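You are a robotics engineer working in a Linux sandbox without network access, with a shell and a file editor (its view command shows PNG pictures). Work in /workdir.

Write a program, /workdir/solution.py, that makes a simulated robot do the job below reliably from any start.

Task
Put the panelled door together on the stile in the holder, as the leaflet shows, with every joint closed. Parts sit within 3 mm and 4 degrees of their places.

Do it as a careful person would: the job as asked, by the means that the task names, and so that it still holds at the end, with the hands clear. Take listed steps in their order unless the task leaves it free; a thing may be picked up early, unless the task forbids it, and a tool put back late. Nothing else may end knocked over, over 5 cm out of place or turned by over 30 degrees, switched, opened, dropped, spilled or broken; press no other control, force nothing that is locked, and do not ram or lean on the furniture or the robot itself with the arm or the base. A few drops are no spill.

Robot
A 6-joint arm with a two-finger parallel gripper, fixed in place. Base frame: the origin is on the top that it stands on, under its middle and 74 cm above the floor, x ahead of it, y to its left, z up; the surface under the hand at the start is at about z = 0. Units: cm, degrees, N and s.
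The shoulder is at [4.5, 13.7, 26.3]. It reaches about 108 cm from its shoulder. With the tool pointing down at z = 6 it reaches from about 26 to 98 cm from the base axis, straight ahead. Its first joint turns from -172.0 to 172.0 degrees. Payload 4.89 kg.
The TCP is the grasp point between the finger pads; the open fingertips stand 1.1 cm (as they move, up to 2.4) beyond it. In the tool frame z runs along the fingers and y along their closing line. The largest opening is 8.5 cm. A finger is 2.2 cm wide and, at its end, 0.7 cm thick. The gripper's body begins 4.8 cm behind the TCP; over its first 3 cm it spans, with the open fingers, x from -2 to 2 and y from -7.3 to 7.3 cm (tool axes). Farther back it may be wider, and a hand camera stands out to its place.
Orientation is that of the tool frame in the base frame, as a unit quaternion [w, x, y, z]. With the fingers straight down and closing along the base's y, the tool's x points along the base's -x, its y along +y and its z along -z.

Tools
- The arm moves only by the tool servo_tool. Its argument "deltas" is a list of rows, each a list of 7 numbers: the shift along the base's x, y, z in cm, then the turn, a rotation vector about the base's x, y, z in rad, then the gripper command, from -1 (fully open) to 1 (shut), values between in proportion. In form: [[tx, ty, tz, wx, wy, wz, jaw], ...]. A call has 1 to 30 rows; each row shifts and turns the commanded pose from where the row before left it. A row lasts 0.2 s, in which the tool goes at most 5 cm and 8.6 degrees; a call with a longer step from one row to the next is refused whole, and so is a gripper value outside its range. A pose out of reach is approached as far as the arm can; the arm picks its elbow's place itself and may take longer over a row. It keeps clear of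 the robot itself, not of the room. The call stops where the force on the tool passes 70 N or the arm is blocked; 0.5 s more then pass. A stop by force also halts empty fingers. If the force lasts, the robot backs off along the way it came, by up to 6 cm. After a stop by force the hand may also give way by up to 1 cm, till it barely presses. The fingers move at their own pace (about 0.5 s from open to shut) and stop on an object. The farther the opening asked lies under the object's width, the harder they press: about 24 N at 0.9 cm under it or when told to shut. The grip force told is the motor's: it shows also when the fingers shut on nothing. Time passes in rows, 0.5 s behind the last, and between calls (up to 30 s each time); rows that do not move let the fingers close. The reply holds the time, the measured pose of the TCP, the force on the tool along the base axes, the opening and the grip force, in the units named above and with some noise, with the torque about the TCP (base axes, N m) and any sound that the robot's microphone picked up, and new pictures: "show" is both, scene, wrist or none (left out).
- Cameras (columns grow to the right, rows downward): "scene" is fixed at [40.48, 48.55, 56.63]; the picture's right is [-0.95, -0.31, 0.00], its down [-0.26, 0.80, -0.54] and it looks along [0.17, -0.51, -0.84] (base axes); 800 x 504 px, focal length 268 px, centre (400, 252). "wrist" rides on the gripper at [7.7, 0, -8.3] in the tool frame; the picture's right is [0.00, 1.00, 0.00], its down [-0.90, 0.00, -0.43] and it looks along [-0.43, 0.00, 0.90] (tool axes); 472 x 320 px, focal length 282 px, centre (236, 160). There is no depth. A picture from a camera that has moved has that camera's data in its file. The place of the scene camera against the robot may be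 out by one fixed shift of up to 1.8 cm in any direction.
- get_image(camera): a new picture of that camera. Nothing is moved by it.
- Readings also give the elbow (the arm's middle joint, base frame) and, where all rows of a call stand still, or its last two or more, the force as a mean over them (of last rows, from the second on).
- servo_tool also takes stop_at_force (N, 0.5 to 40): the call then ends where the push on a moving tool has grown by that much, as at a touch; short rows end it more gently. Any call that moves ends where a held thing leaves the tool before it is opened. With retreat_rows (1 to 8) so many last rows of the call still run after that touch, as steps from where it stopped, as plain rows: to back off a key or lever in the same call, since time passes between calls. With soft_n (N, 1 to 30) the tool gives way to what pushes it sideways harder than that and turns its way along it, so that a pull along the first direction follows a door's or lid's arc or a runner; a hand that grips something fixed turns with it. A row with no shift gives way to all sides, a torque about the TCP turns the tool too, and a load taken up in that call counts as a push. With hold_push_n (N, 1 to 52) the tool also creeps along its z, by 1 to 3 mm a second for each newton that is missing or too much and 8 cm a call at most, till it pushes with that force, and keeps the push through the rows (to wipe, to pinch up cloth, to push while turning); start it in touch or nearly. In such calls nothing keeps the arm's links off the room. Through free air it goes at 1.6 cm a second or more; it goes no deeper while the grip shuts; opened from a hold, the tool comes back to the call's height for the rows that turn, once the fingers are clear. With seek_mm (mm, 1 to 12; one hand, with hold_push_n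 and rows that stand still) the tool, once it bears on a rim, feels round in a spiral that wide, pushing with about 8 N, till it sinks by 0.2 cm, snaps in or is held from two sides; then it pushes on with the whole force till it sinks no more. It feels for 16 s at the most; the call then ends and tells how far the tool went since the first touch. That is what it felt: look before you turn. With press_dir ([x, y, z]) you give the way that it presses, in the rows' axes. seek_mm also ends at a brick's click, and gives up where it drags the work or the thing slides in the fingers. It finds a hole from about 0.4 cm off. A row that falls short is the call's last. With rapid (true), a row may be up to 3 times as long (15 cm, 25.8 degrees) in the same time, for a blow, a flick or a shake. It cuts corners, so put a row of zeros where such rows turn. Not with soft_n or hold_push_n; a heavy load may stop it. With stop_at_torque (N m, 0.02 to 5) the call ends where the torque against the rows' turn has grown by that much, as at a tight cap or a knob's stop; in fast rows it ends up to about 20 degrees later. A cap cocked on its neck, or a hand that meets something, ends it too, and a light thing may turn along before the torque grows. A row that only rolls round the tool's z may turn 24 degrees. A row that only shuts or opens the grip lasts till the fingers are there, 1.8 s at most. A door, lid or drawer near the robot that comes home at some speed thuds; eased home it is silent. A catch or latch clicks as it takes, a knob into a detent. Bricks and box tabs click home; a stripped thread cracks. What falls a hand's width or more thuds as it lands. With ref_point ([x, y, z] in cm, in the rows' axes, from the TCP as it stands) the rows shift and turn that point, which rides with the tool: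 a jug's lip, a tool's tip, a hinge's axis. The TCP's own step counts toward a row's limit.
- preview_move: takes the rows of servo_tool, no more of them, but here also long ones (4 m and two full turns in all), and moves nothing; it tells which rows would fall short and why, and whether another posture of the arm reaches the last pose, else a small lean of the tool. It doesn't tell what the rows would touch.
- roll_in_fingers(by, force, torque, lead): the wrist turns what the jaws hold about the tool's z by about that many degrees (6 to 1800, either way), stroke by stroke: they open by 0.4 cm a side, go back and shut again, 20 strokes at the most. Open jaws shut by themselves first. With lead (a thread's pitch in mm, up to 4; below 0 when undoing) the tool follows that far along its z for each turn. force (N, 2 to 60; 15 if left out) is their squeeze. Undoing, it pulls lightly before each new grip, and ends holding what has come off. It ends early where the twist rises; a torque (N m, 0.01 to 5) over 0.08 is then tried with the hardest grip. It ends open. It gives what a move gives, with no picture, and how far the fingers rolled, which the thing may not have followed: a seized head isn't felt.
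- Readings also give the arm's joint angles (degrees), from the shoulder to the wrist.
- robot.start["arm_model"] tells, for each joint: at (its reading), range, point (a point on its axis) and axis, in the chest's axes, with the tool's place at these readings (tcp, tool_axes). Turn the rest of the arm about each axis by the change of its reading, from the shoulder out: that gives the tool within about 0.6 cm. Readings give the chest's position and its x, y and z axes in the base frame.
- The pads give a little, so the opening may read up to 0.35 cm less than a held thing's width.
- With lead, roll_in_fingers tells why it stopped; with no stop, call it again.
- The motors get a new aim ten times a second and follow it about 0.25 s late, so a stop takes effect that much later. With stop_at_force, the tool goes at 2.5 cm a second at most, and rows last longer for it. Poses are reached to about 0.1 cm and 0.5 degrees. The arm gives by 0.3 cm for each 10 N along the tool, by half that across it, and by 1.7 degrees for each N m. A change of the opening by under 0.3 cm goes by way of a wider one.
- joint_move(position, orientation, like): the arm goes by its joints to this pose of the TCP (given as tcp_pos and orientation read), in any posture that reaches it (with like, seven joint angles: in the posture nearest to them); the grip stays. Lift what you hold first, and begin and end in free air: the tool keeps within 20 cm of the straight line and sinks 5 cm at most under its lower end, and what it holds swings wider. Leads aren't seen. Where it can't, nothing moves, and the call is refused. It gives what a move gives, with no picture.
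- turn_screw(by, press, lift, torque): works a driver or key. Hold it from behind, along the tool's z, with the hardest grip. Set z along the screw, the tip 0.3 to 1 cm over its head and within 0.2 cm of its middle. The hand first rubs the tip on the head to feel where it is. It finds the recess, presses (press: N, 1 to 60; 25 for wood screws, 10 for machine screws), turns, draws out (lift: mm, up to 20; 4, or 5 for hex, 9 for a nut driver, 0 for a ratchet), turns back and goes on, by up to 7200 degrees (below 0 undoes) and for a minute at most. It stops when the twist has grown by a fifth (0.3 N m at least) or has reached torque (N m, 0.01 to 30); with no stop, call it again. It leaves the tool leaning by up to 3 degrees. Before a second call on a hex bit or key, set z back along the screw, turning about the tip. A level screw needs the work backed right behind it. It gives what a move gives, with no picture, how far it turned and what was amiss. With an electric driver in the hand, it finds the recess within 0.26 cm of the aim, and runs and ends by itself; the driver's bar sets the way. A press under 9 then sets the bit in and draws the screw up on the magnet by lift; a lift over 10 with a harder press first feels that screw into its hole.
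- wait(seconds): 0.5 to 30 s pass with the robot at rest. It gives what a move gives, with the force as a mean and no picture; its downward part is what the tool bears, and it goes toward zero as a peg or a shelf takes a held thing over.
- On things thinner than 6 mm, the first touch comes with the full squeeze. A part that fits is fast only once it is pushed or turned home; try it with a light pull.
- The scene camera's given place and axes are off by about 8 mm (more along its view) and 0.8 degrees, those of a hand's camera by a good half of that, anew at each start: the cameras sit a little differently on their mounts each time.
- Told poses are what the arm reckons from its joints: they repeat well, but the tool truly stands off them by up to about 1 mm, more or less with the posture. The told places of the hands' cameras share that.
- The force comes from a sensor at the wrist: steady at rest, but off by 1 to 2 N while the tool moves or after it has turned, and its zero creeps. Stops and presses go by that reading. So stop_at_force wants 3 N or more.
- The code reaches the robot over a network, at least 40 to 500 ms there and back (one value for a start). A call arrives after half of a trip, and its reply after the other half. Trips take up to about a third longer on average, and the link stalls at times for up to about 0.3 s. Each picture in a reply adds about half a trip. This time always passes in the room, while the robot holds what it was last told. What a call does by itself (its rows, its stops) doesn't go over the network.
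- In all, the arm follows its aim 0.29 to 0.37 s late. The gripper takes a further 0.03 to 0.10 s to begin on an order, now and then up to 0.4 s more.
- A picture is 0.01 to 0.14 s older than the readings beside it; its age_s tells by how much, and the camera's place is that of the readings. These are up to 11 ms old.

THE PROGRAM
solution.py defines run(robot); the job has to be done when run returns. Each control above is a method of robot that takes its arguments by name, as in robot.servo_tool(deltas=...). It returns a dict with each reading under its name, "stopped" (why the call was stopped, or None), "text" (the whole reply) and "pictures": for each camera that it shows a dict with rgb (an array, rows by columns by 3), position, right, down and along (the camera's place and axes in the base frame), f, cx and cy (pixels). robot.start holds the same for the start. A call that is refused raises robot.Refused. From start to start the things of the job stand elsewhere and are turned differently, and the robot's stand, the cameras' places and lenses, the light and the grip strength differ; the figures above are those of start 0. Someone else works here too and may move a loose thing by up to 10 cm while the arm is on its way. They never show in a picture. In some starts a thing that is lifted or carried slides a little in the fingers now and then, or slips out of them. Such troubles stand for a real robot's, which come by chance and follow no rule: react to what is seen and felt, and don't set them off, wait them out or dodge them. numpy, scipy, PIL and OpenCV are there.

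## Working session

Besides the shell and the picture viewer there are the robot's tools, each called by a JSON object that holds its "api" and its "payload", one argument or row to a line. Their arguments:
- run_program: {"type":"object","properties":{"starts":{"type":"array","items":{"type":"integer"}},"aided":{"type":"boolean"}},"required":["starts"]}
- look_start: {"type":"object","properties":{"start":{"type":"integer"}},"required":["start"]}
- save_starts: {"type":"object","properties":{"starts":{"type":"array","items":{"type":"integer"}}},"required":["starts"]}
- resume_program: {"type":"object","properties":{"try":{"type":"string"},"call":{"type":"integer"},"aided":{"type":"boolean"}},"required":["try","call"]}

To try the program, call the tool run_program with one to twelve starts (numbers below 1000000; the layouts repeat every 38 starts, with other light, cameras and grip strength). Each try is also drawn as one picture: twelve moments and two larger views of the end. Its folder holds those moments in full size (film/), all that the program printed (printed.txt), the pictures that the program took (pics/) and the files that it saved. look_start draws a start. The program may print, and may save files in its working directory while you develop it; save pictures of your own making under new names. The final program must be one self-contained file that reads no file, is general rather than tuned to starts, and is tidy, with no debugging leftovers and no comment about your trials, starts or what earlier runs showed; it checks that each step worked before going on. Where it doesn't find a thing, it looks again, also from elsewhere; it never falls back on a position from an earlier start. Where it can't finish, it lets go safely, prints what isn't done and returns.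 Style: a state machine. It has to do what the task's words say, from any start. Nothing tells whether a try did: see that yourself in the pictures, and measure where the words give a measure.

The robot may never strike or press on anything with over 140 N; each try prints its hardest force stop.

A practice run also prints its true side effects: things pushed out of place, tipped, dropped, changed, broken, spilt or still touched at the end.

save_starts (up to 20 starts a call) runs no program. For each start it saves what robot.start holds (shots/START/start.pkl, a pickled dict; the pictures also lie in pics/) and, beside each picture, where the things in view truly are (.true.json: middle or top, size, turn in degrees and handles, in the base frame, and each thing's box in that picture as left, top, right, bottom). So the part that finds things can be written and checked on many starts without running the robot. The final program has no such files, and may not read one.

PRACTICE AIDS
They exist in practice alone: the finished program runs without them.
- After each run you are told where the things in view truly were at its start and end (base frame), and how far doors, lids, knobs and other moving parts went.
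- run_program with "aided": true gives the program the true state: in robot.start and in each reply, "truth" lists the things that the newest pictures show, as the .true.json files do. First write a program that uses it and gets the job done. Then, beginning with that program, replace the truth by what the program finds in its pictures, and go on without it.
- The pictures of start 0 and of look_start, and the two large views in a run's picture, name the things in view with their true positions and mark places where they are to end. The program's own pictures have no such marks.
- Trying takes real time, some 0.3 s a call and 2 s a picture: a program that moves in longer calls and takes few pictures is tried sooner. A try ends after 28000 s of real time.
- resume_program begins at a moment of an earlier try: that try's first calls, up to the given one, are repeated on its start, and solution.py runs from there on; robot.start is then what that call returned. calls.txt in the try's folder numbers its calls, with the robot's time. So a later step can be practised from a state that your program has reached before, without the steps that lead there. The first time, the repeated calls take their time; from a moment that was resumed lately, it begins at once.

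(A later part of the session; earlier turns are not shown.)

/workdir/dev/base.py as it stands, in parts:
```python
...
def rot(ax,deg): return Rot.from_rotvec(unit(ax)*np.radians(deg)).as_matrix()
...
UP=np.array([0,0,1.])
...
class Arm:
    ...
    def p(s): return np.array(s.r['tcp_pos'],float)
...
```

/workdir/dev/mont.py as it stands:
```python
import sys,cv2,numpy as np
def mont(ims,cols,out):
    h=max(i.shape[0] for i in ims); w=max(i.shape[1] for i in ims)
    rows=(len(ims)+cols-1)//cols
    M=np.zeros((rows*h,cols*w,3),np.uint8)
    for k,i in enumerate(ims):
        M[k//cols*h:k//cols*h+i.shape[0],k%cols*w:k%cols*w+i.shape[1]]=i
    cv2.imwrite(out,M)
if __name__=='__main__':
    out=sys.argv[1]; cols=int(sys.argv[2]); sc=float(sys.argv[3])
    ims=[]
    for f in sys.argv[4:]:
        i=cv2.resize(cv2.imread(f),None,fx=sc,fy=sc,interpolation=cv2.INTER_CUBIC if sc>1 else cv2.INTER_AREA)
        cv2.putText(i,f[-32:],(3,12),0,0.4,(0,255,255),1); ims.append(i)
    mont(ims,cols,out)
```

{"api": "run_program", "payload": {
  "starts": [0],
  "aided": true
}}

```text
start 0: the program ran to its end; ended at 54 s after 33 calls; force stops 0; side effects: none; picture: runs/006_start0/film.png
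truly, at the start (base frame, cm): door stile middle [36.9, 22.9, 1.0], turned -151.0 degrees; end rail middle [63.3, 32.8, 1.0], turned -138.0 degrees; end rail middle [71.7, 47.9, 1.0], turned -160.0 degrees; twin-grooved rail middle [69.6, 37.1, 1.0], turned -136.0 degrees; long walnut panel middle [27.2, -14.5, 8.6], turned -135.0 degrees; short walnut panel middle [20.9, -8.1, 8.6], turned -135.0 degrees; door stile middle [47.4, 12.0, 3.2], turned -135.0 degrees; leaflet middle [79.5, 10.1, 13.3], turned -126.0 degrees
truly, at the end (base frame, cm): door stile middle [36.9, 22.9, 1.0], turned -151.0 degrees; end rail middle [63.3, 32.8, 1.0], turned -138.0 degrees; end rail middle [71.7, 47.9, 1.0], turned -160.0 degrees; twin-grooved rail middle [69.6, 37.1, 1.0], turned -136.0 degrees; long walnut panel middle [27.2, -14.5, 8.6], turned -135.0 degrees; short walnut panel middle [20.9, -8.1, 8.6], turned -135.0 degrees; door stile middle [47.4, 12.0, 3.2], turned -135.0 degrees
stile want [49.8  9.6 29.4] got [49.8   9.59 29.42] [-12.7, 4.5, 0.0, 105.9, 88.6, 76.7, 29.6]
stile want [63.31 23.12 13.43] got [63.29 23.12 13.39] [7.3, 46.0, 0.0, 69.7, 79.6, 84.7, 56.9]
STOP stopped in row 7: the arm was blocked (forearm on something outside); the commanded pose is now the measured one
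stile want [64.82 15.79 11.83] got [64.27 17.02 12.1 ] [-7.8, 52.4, 0.0, 68.0, 64.6, 62.0, 21.8]
STOP stopped in row 2: the arm was blocked (forearm on something outside); the commanded pose is now the measured one
stile want [44.08 -1.65 14.34] got [63.7  16.19 12.22] [-8.5, 51.6, 0.0, 69.4, 65.0, 62.7, 21.0]
rail want [72.86 44.71 20.2 ] got [72.82 44.72 20.21] [16.6, 46.1, 0.0, 63.8, 108.2, 64.7, 86.3]
no ik [74.88543072 49.05940196  8.19774013]
no ik [81.82282059 51.58440538  5.56445245]
rail want [66.51 46.01 11.31] got [66.53 45.97 11.33] [27.9, 42.8, 0.0, 89.8, 151.6, 92.8, 7.4]
rail want [68.38 57.01  8.49] got [68.35 56.97  8.49] [38.6, 67.1, 0.0, 38.3, 98.9, 108.9, 109.9]
flat want [38.54 19.94 25.2 ] got [38.6  19.97 25.23] [-3.9, -10.0, 0.0, 128.2, 103.7, 68.8, 54.5]
flat want [32.17 31.44 15.56] got [32.08 31.51 15.67] [42.6, 8.2, 0.0, 129.8, 133.6, 108.9, 104.5]
flat want [30.18 35.03 11.72] got [30.27 35.03 11.67] [55.2, 22.8, 0.0, 120.6, 124.1, 123.5, 121.9]
flat want [26.75 41.21 11.55] got [26.7  41.13 11.52] [64.3, 30.8, 0.0, 107.7, 107.0, 126.0, 136.0]
panel want [ 26.42 -13.72  32.8 ] got [ 26.47 -13.73  32.71] [-59.7, -21.2, 0.0, 121.8, 75.9, 96.3, -13.4]
panel want [ 29.6 -16.9  21.8] got [ 29.55 -16.86  21.81] [-57.9, -7.5, 0.0, 129.1, 96.7, 95.6, -11.8]
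no ik [19.08922293 -6.38922293 26.80599728]
panel want [ 33.06 -20.36  23.32] got [ 33.12 -20.37  23.29] [-54.4, 19.0, 0.0, 104.2, 67.2, 97.6, -4.8]
panel want [34.9  -5.23 23.59] got [34.85 -5.28 23.61] [-20.7, 4.8, 0.0, 118.2, 81.5, 109.6, 40.8]
```

```bash
cd /workdir; F=(runs/006_start0/pics/*wrist.png); python3 dev/mont.py view/m1.png 3 1.3 ${F[@]:1:3} ${F[@]:5:6};  python3 dev/mont.py view/m2.png 2 1.6 ${F[@]:12:4}
```

```text
(no output)
```

View /workdir/view/m1.png

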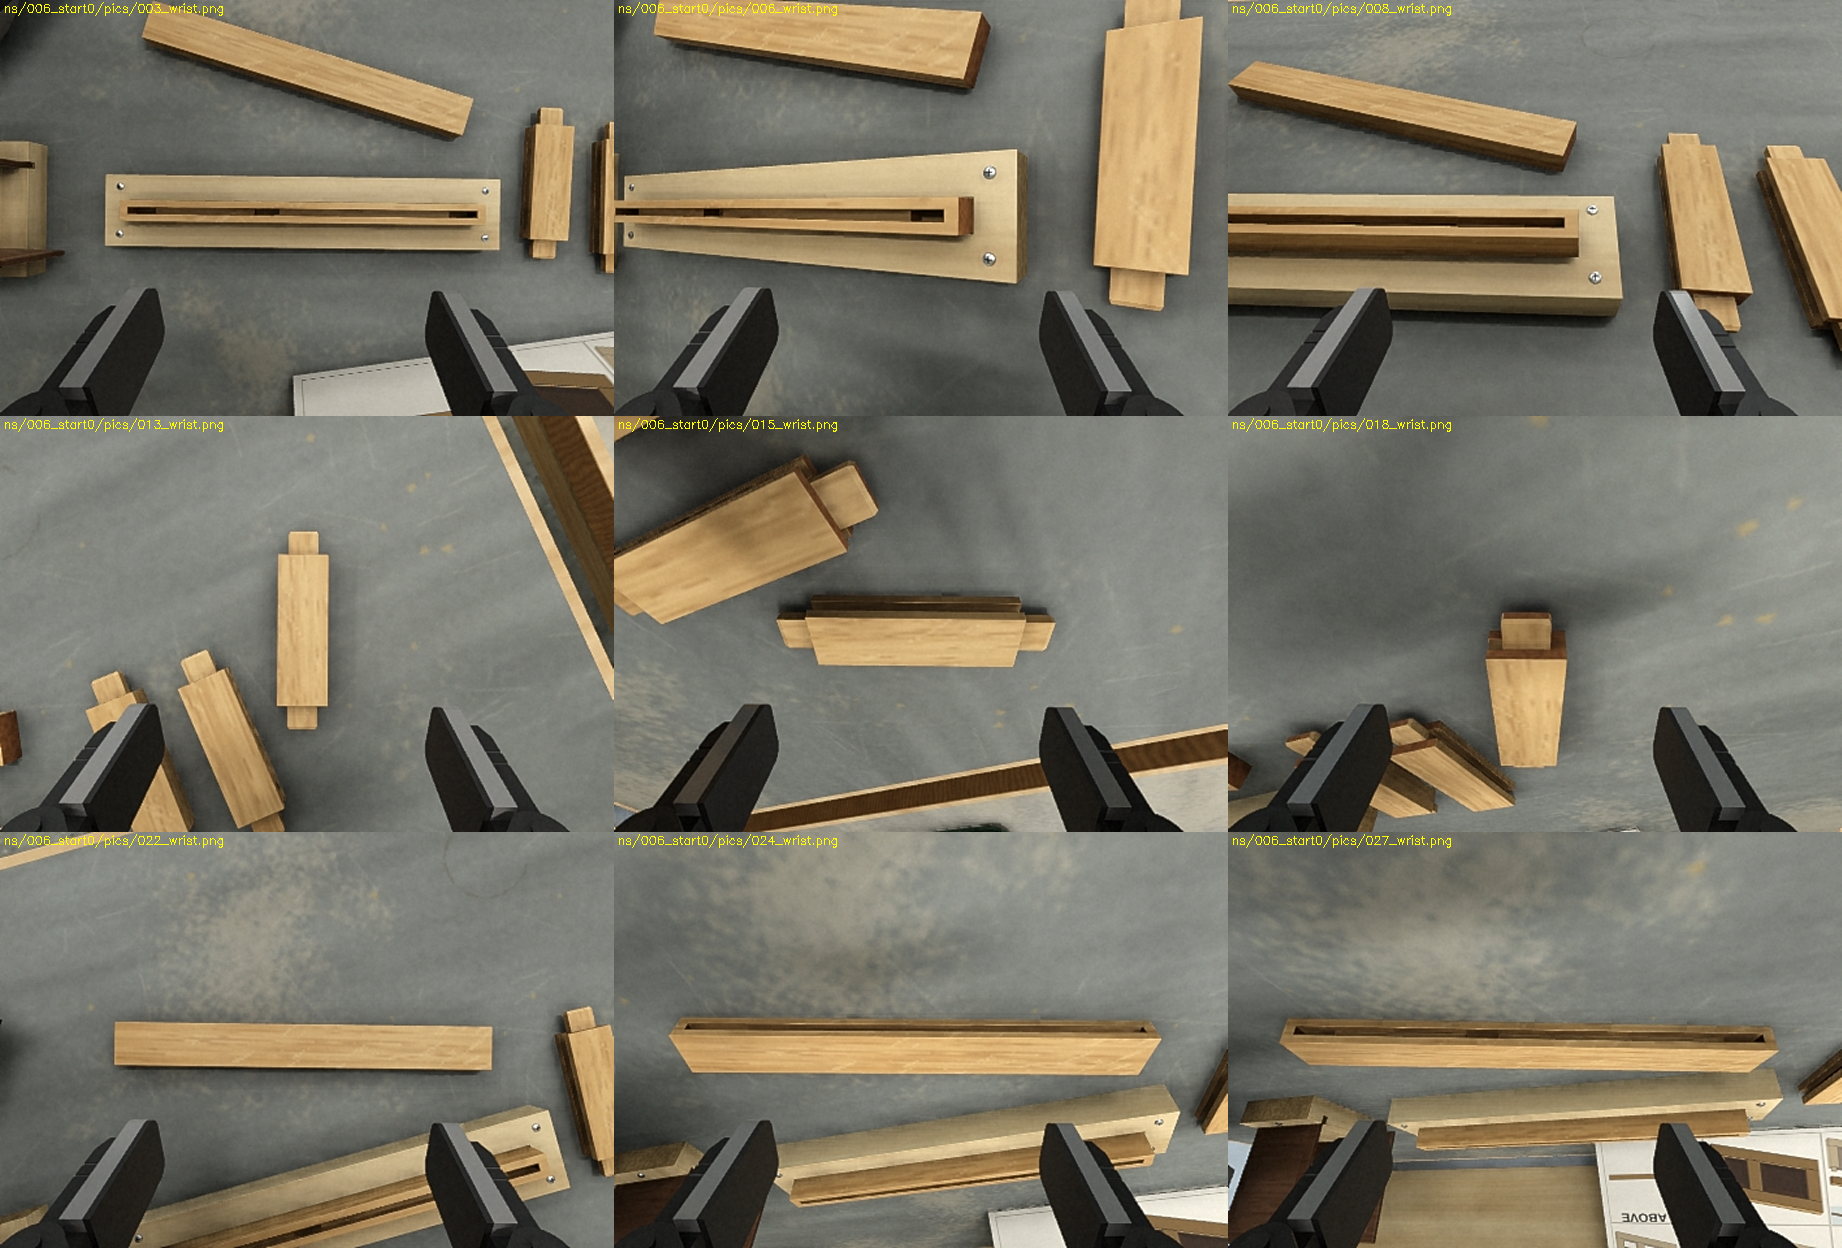

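View /workdir/view/m2.png

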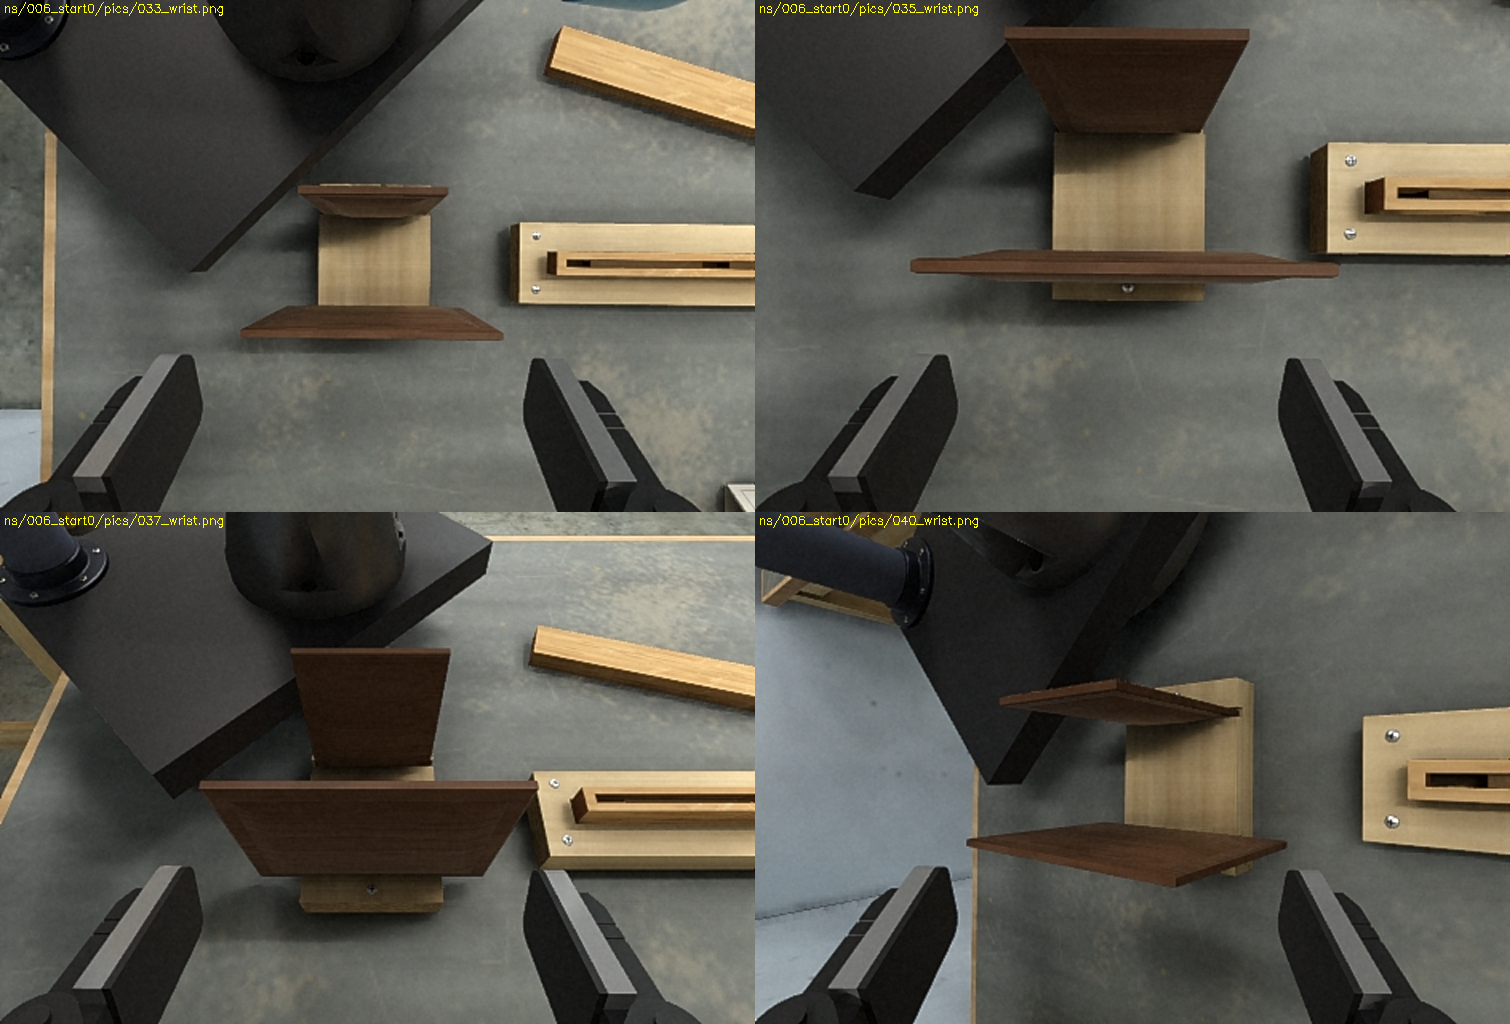

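View /workdir/runs/006_start0/film.png

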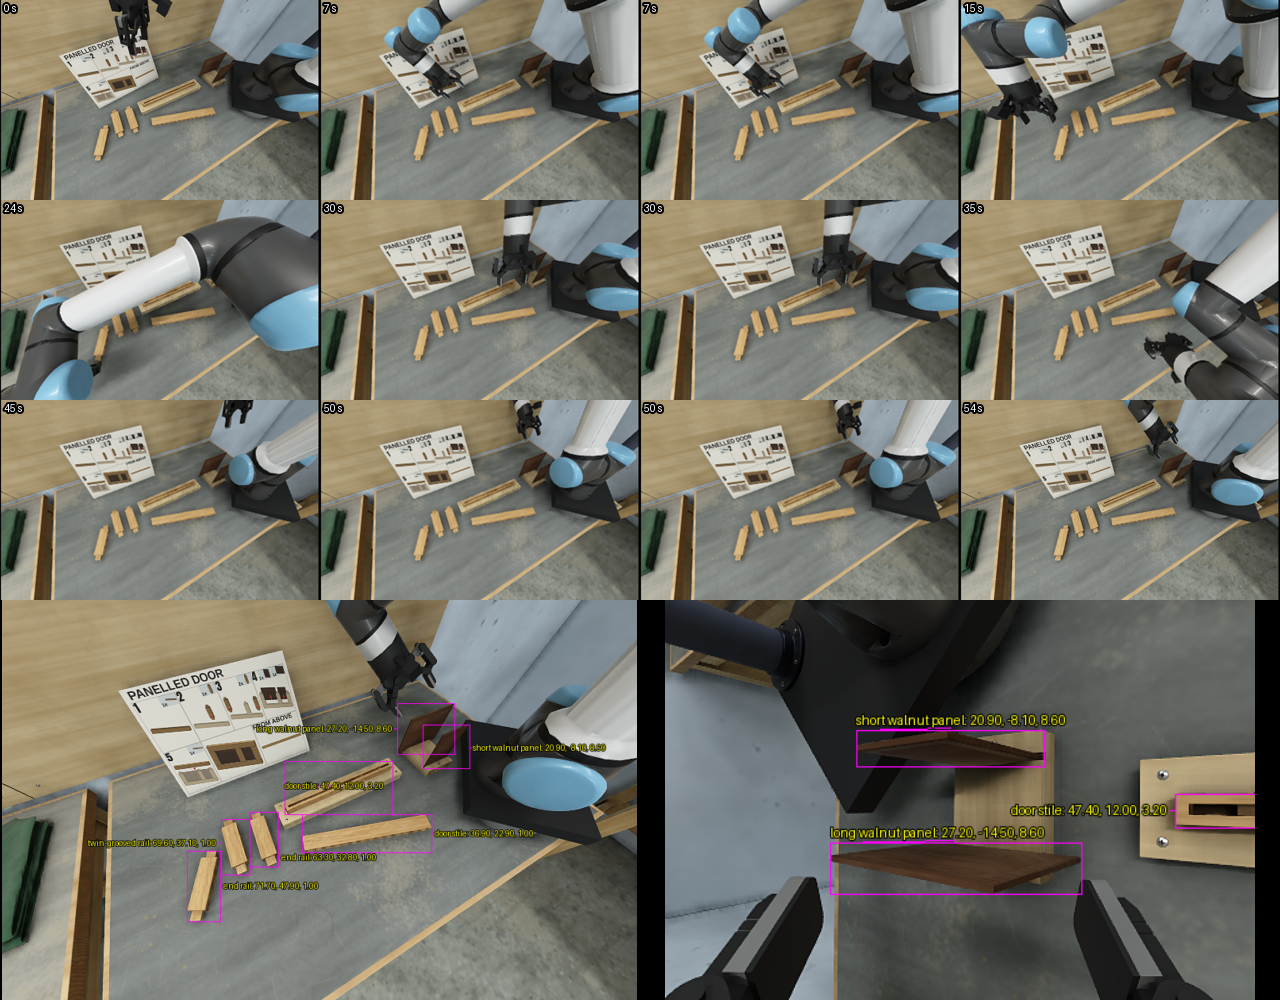

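```bash
cd /workdir; ls runs/006_start0/film; cat > dev/truthutil.py <<'E'
import json,pickle,numpy as np
def hdir(deg): return np.array([np.cos(np.radians(deg)),np.sin(np.radians(deg)),0])
def things(s):
    a=json.load(open(f'/workdir/shots/{s%38}/pics/000_scene.true.json'))['things']
    return a
def bench(s):
    T=things(s); L=[t for t in T if t['name'].startswith('long')][0]
    U=-hdir(L['yaw']); V=hdir(L['yaw']-90); 
    S=[t for t in T if t['name'].startswith('short')][0]
    c=(np.array(L['centre'])+S['centre'])/2+33*U
    return round(c@U)*U+round(c@V)*V,U,V
E
python3 - <<'E'
import sys; sys.path.insert(0,'dev')
from truthutil import *
import cv2
from mont import mont
ims=[]
for s in range(38):
    h,U,V=bench(s); T=things(s)
    b=np.array([6,0,0])-h
    d=pickle.load(open(f'shots/{s}/start.pkl','rb')); p=d['pictures']['scene']
    L=[t for t in T if t['name']=='leaflet']
    f=lambda c:'(%.0f,%.0f)'%((np.array(c)-h)@U,(np.array(c)-h)@V)
    print(s,'J1',f([6,0,0]),'yaw',round(np.degrees(np.arctan2(U[1],U[0]))),'tcp',f(d['tcp_pos']),'cam',f(p['position']),'flat',f(T[0]['centre']),'st',f(T[6]['centre']),'rails',*[f(T[i]['centre']) for i in (1,3,2)],'leaf',f(L[0]['centre']) if L else '')
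    if s in (2,4,11,5):
        uu,vv=np.meshgrid(np.arange(-80,80,.25),np.arange(70,-50,-.25))
        P=h+uu[...,None]*U+vv[...,None]*V-p['position']
        z=P@p['along']; im=cv2.remap(p['rgb'][...,::-1],(p['cx']+p['f']*(P@p['right'])/z).astype('f4'),(p['cy']+p['f']*(P@p['down'])/z).astype('f4'),1)
        im[::40,::4]=255; im[::4,::40]=255; ims.append(im)
mont(ims,2,'view/m1.png')
E
```

```text
00_0s.png
01_7s.png
02_7s.png
03_15s.png
04_24s.png
05_30s.png
06_30s.png
07_35s.png
08_45s.png
09_50s.png
10_50s.png
11_54s.png
0 J1 (-38,21) yaw 45 tcp (13,-3) cam (21,31) flat (0,15) st (0,-0) rails (26,3) (33,2) (43,8) leaf (21,-24)
1 J1 (-33,26) yaw 45 tcp (13,10) cam (27,35) flat (-9,12) st (-5,-7) rails (23,12) (35,-3) (45,0) leaf (25,-25)
2 J1 (-41,30) yaw 0 tcp (5,12) cam (-24,-19) flat (-4,14) st (-0,-0) rails (26,11) (34,5) (45,4) leaf (28,-21)
3 J1 (-41,30) yaw 0 tcp (6,2) cam (-7,-19) flat (-3,13) st (5,5) rails (27,2) (34,5) (45,5) leaf (24,-21)
4 J1 (-38,21) yaw 45 tcp (7,28) cam (8,65) flat (-3,13) st (0,-0) rails (24,-4) (37,4) (44,3) leaf 
5 J1 (-38,21) yaw 45 tcp (3,1) cam (8,44) flat (1,15) st (0,-0) rails (25,-1) (36,10) (42,-4) leaf (17,-26)
6 J1 (-37,24) yaw 90 tcp (7,34) cam (28,9) flat (0,9) st (-0,-0) rails (24,5) (34,-1) (46,2) leaf 
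7 J1 (-42,24) yaw 90 tcp (-1,-8) cam (22,24) flat (-5,13) st (1,-9) rails (24,3) (31,0) (43,6) leaf (29,-25)
8 J1 (-38,21) yaw 45 tcp (-1,12) cam (-82,-23) flat (-6,12) st (-2,-9) rails (23,14) (29,5) (44,11) leaf 
9 J1 (-43,26) yaw 45 tcp (-1,10) cam (-88,-18) flat (-8,13) st (-17,-11) rails (25,3) (34,-1) (43,11) leaf 
10 J1 (-41,30) yaw 0 tcp (-9,-11) cam (-7,78) flat (-4,8) st (-0,-0) rails (25,3) (32,2) (42,8) leaf 
11 J1 (-47,19) yaw 90 tcp (9,19) cam (3,-14) flat (0,14) st (3,-14) rails (26,5) (35,5) (44,-1) leaf 
12 J1 (-38,21) yaw 45 tcp (-7,-22) cam (21,30) flat (3,8) st (-4,-6) rails (25,-0) (35,2) (42,8) leaf 
13 J1 (-37,24) yaw 90 tcp (14,18) cam (27,7) flat (2,15) st (-0,-0) rails (24,3) (33,2) (45,8) leaf 
14 J1 (-41,30) yaw 0 tcp (15,17) cam (-7,-18) flat (-9,9) st (-0,-7) rails (26,4) (34,-4) (43,12) leaf 
15 J1 (-37,24) yaw 90 tcp (-27,-18) cam (27,24) flat (-0,12) st (-13,-12) rails (24,5) (34,-0) (44,3) leaf 
16 J1 (-41,30) yaw 0 tcp (-0,-9) cam (-41,-18) flat (-2,13) st (-0,-0) rails (23,12) (33,-2) (43,4) leaf 
17 J1 (-47,24) yaw 90 tcp (10,31) cam (17,25) flat (-5,14) st (-0,-0) rails (25,-0) (32,6) (42,10) leaf 
18 J1 (-33,26) yaw 45 tcp (22,17) cam (38,46) flat (-7,12) st (1,5) rails (25,3) (34,11) (45,2) leaf 
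19 J1 (-47,24) yaw 90 tcp (11,38) cam (3,-8) flat (3,13) st (-0,-0) rails (28,1) (33,1) (44,3) leaf 
20 J1 (-37,24) yaw 90 tcp (-3,2) cam (13,23) flat (3,12) st (-10,-14) rails (25,-2) (34,5) (45,-4) leaf 
21 J1 (-37,24) yaw 90 tcp (-4,-3) cam (27,24) flat (4,11) st (-0,-0) rails (27,-0) (33,1) (41,7) leaf (24,-25)
22 J1 (-41,30) yaw 0 tcp (-28,-17) cam (-8,-19) flat (-3,13) st (-12,-13) rails (25,-0) (34,4) (40,10) leaf 
23 J1 (-41,30) yaw 0 tcp (0,-8) cam (-40,-19) flat (-4,12) st (-0,-0) rails (24,4) (32,8) (45,-1) leaf (18,-22)
24 J1 (-47,24) yaw 90 tcp (-3,-1) cam (3,24) flat (-7,12) st (-4,-10) rails (25,2) (34,6) (45,3) leaf 
25 J1 (-38,21) yaw 45 tcp (9,9) cam (-82,-23) flat (1,13) st (3,-8) rails (25,-3) (34,2) (44,-4) leaf (26,-26)
26 J1 (-38,21) yaw 45 tcp (9,10) cam (21,31) flat (-6,11) st (0,-0) rails (26,4) (33,2) (40,9) leaf (31,-21)
27 J1 (-47,24) yaw 90 tcp (-16,-19) cam (3,23) flat (1,13) st (-0,-0) rails (25,11) (33,4) (42,5) leaf 
28 J1 (-47,19) yaw 90 tcp (3,15) cam (17,-14) flat (-7,12) st (1,-8) rails (26,-3) (33,3) (42,6) leaf 
29 J1 (-42,24) yaw 90 tcp (-7,-19) cam (22,24) flat (3,11) st (0,-10) rails (26,5) (32,6) (41,7) leaf (22,-28)
30 J1 (-41,30) yaw 0 tcp (-11,-9) cam (-7,-19) flat (1,15) st (-13,-12) rails (24,-3) (32,-1) (43,12) leaf 
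31 J1 (-47,24) yaw 90 tcp (-12,-23) cam (3,23) flat (3,14) st (-0,-0) rails (26,3) (32,1) (42,5) leaf 
32 J1 (-41,30) yaw 0 tcp (1,42) cam (-25,-18) flat (-10,11) st (-0,-0) rails (26,7) (34,1) (44,8) leaf 
33 J1 (-33,26) yaw 45 tcp (21,10) cam (13,48) flat (-7,13) st (-0,-0) rails (27,-2) (35,2) (44,1) leaf (22,-24)
34 J1 (-41,30) yaw 0 tcp (-2,1) cam (-24,-19) flat (4,9) st (-12,-12) rails (27,6) (33,-0) (41,1) leaf (31,-23)
35 J1 (-32,24) yaw 90 tcp (-9,-24) cam (18,23) flat (2,9) st (-0,-0) rails (26,2) (36,6) (43,3) leaf 
36 J1 (19,26) yaw 135 tcp (-4,-27) cam (42,-20) flat (-9,9) st (-0,0) rails (26,-3) (34,1) (44,-3) leaf (24,-26)
37 J1 (-47,19) yaw 90 tcp (8,47) cam (3,-13) flat (-4,14) st (-0,-0) rails (25,1) (34,1) (41,10) leaf 
```

View /workdir/view/m1.png

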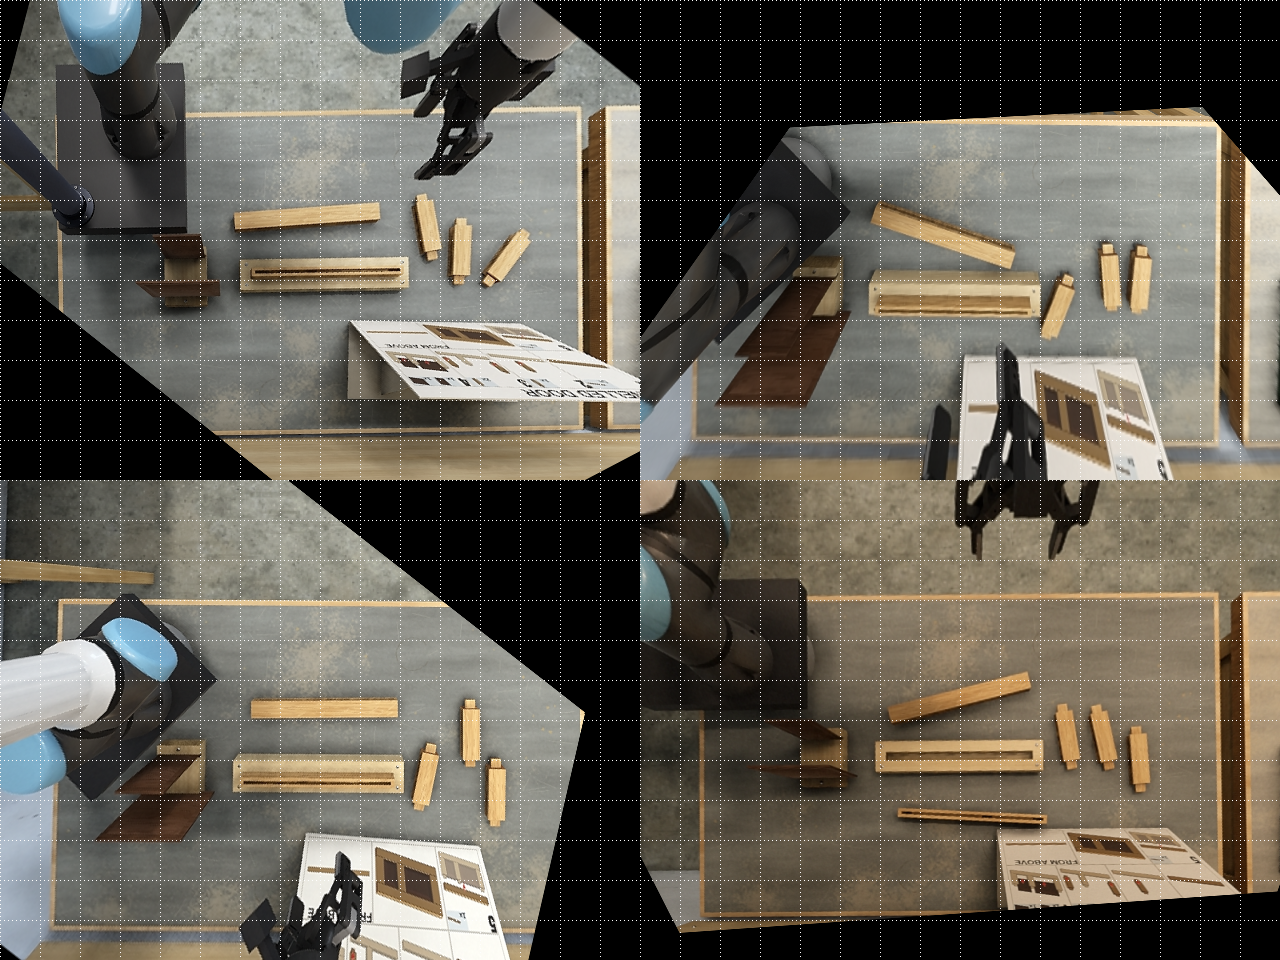

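```bash
cd /workdir; cat > dev/dims.py <<'E'
import sys; sys.path.insert(0,'dev')
from base import *
from truthutil import bench
from scipy.optimize import least_squares
from scipy.ndimage import map_coordinates, gaussian_filter1d
def cam(pic,m):
    R=np.column_stack([pic['right'],pic['down'],pic['along']])
    return pic['position']+R@m[:3], R@Rot.from_rotvec(m[3:6]).as_matrix()
def proj(pic,m,P):
    c,R=cam(pic,m); X=(P-c)@R; return X[...,:2]/X[...,2:]*pic['f']+[pic['cx']-.5,pic['cy']-.5]
def rect(x0,x1,y0,y1,z,sgn=1,sides='LRBT',n=None):
    P=[];O=[]
    for s,a,b,o in (('L',(x0,y0),(x0,y1),(-1,0)),('R',(x1,y0),(x1,y1),(1,0)),('B',(x0,y0),(x1,y0),(0,-1)),('T',(x0,y1),(x1,y1),(0,1))):
        if s not in sides: continue
        k=n[0] if s in 'BT' else n[1]
        for t in (np.arange(k)+1)/(k+1):
            P.append([*(np.array(a)*(1-t)+np.array(b)*t),z]); O.append([o[0]*sgn,o[1]*sgn,0])
    return np.array(P),np.array(O,float)
def fit(pics,model,p0,free,m0=None,rng=(9,5,3,2,2),fixm=False,out=None):
    p=dict(p0); m=np.zeros(6) if m0 is None else m0.copy()
    for r in rng:
        P,O=model(p); obs=[]
        for pic in pics:
            g=pic['rgb'][...,0].astype(float); a=proj(pic,m,P); t=proj(pic,m,P+.01*np.cross(UP,O))-a; t/=np.linalg.norm(t,axis=1)[:,None]
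            n=np.c_[t[:,1],-t[:,0]]; n*=np.sign(((proj(pic,m,P+.01*O)-a)*n).sum(1))[:,None]
            s=np.arange(-r-2,r+2.01,.25); pr=0
            for k in (-1,0,1):
                xy=a[:,None]+n[:,None]*s[:,None]+t[:,None]*k; pr=pr+map_coordinates(g,[xy[...,1],xy[...,0]],order=1)/3
            d=-gaussian_filter1d(pr,3,axis=1,order=1)*4; d[:,:7]=0; d[:,-7:]=0
            i=np.clip(d.argmax(1),1,len(s)-2); I=np.arange(len(i)); y0,y1,y2=d[I,i-1],d[I,i],d[I,i+1]
            off=s[i]+.25*.5*(y0-y2)/(y0-2*y1+y2-1e-9)
            ok=(y1>7)&(y0>0)&(y2>0)&(a>r+3).all(1)&(a[:,0]<469-r)&(a[:,1]<317-r)&~((a[:,1]>215)&(np.abs(a[:,0]-236)>100))
            obs.append((ok,n[ok],(a+n*off[:,None])[ok]))
        def res(x):
            q=dict(p); q.update(zip(free,x[6:])); P,_=model(q); mm=m if fixm else x[:6]
            return np.concatenate([((proj(pic,mm,P[ok])-u)*n).sum(1)+q.get('bias',0) for pic,(ok,n,u) in zip(pics,obs)]+[x[:3]*.3,x[3:6]*10])
        S=least_squares(res,np.r_[m,[p[k] for k in free]],loss='cauchy',f_scale=max(.3,r/8))
        if not fixm: m=S.x[:6]
        p.update(zip(free,S.x[6:]))
    print({k:round(float(v),3) for k,v in p.items()},'m',m[:3].round(3),np.degrees(m[3:]).round(2),'mad',np.median(np.abs(S.fun)).round(3),len(S.fun))
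    return p,m
def place(parts,x,y,th):
    P=np.vstack([a for a,b in parts]);O=np.vstack([b for a,b in parts]);R=rot(UP,th); return P@R.T+[x,y,0],O@R.T
def cat(*L): return np.vstack([a for a,b in L]),np.vstack([b for a,b in L])
if __name__=='__main__':
  L=pickle.load(open('runs/005_start1/log.pkl','rb')); pics=[l[1] for l in L if l[0]!='leaf']
  h,U,V=bench(1); print(h)
  def M(p): return cat(place([rect(-p['L'],p['L'],-p['W'],p['W'],p['H'],n=(30,10)),rect(-p['l'],p['l'],-p['w'],p['w'],p['H'],-1,n=(30,5))],p['x'],p['y'],p['t']),
      place([rect(-p['sl'],p['sl'],-p['sw'],p['sw'],p['sh'],n=(30,5)),rect(-p['gl'],p['gl'],-p['gw'],p['gw'],p['sh'],-1,n=(30,2))],p['sx'],p['sy'],p['st']))
  p=dict(x=h[0],y=h[1],t=45,L=20.2,W=3.7,H=3.7,l=17.6,w=1.05,sx=48.8,sy=-4,st=-132,sl=17.5,sw=1,sh=4,gl=16.7,gw=.33,bias=0)
  p,m=fit(pics,M,p,[k for k in p if k not in('sl','sw','bias')]); fit(pics,M,p,[k for k in p],m,rng=(2,2))
  L=pickle.load(open('runs/006_start0/log.pkl','rb')); pics=[l[1] for l in L if l[0]=='stile']+[l[1] for l in L if l[0]=='panel']+[l[1] for l in L if l[0]=='flat'][:2]
  h,U,V=bench(0); print(h)
  def M(p): return cat(place([rect(-p['L'],p['L'],-p['W'],p['W'],p['H'],n=(30,10))],p['x'],p['y'],p['t']),
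      place([rect(-p['gl'],p['gl'],-p['gw'],p['gw'],p['sh'],-1,n=(30,2))],p['sx'],p['sy'],p['st']))
  q=dict(x=h[0],y=h[1],t=45,L=p['L'],W=p['W'],H=p['H'],sx=h[0],sy=h[1],st=45,sh=5.2,gl=16.7,gw=.33)
  p,m=fit(pics,M,q,list(q))
  pics=[l[1] for l in L if l[0]=='rail']
  def M(p): return place([rect(-p['W'],p['W'],-p['L'],p['L'],p['H'],n=(8,20)),rect(-p['w'],p['w'],6.7,p['l'],p['h'],1,'LRT',n=(4,3)),rect(-p['w'],p['w'],-p['l'],-6.7,p['h'],1,'LRB',n=(4,3))],p['x'],p['y'],p['t'])
  q=dict(x=71.7,y=47.9,t=-160,W=2,L=6,H=2,w=1.2,l=8,h=1.3); fit(pics,M,q,list(q),m,fixm=True,rng=(4,3,2,2))
E
python3 dev/dims.py; python3 - <<'E'
import cv2,numpy as np
d='/workdir/runs/006_start0/pics/'
def c(f,x,y,w=80,h=60,d=d): return cv2.resize(cv2.imread(d+f+'_wrist.png')[y:y+h,x:x+w],None,fx=5,fy=5,interpolation=cv2.INTER_CUBIC)
g=lambda i:(255*(i/255.)**.6).astype('u1')
cv2.imwrite('/workdir/view/m1.png',g(np.vstack([np.hstack([c('018',190,140),c('015',135,25),c('006',365,190)]),np.hstack([c('035',85,140),c('035',335,100),c('040',392,140)])])))
E
```

```text
[47.37615434  4.94974747 -0.        ]
{'x': 45.853, 'y': 4.862, 't': 44.889, 'L': 20.0, 'W': 3.613, 'H': 5.088, 'l': 17.538, 'w': 1.049, 'sx': 47.26, 'sy': -4.049, 'st': -131.691, 'sl': 17.5, 'sw': 1.0, 'sh': 6.066, 'gl': 16.679, 'gw': 0.342, 'bias': 0.0} m [-1.49  -1.372 -1.735] [ 0.34 -0.21  0.77] mad 0.159 1031
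{'x': 45.716, 'y': 4.881, 't': 44.884, 'L': 19.973, 'W': 3.583, 'H': 5.231, 'l': 17.57, 'w': 1.079, 'sx': 47.127, 'sy': -4.03, 'st': -131.707, 'sl': 17.479, 'sw': 0.995, 'sh': 6.191, 'gl': 16.713, 'gw': 0.37, 'bias': 0.4} m [-1.561 -1.48  -1.881] [ 0.36 -0.22  0.77] mad 0.098 1032
[47.37615434 12.02081528 -0.        ]
{'x': 47.343, 'y': 12.152, 't': 45.009, 'L': 19.989, 'W': 3.604, 'H': 2.915, 'sx': 47.345, 'sy': 12.149, 'st': 44.999, 'sh': 5.118, 'gl': 16.693, 'gw': 0.348} m [ 0.422 -0.293  0.061] [ 0.42 -0.02 -0.54] mad 0.118 748
{'x': 71.627, 'y': 47.967, 't': -159.955, 'W': 2.001, 'L': 5.958, 'H': 1.87, 'w': 1.191, 'l': 8.03, 'h': 1.187} m [ 0.422 -0.293  0.061] [ 0.42 -0.02 -0.54] mad 0.104 230
```

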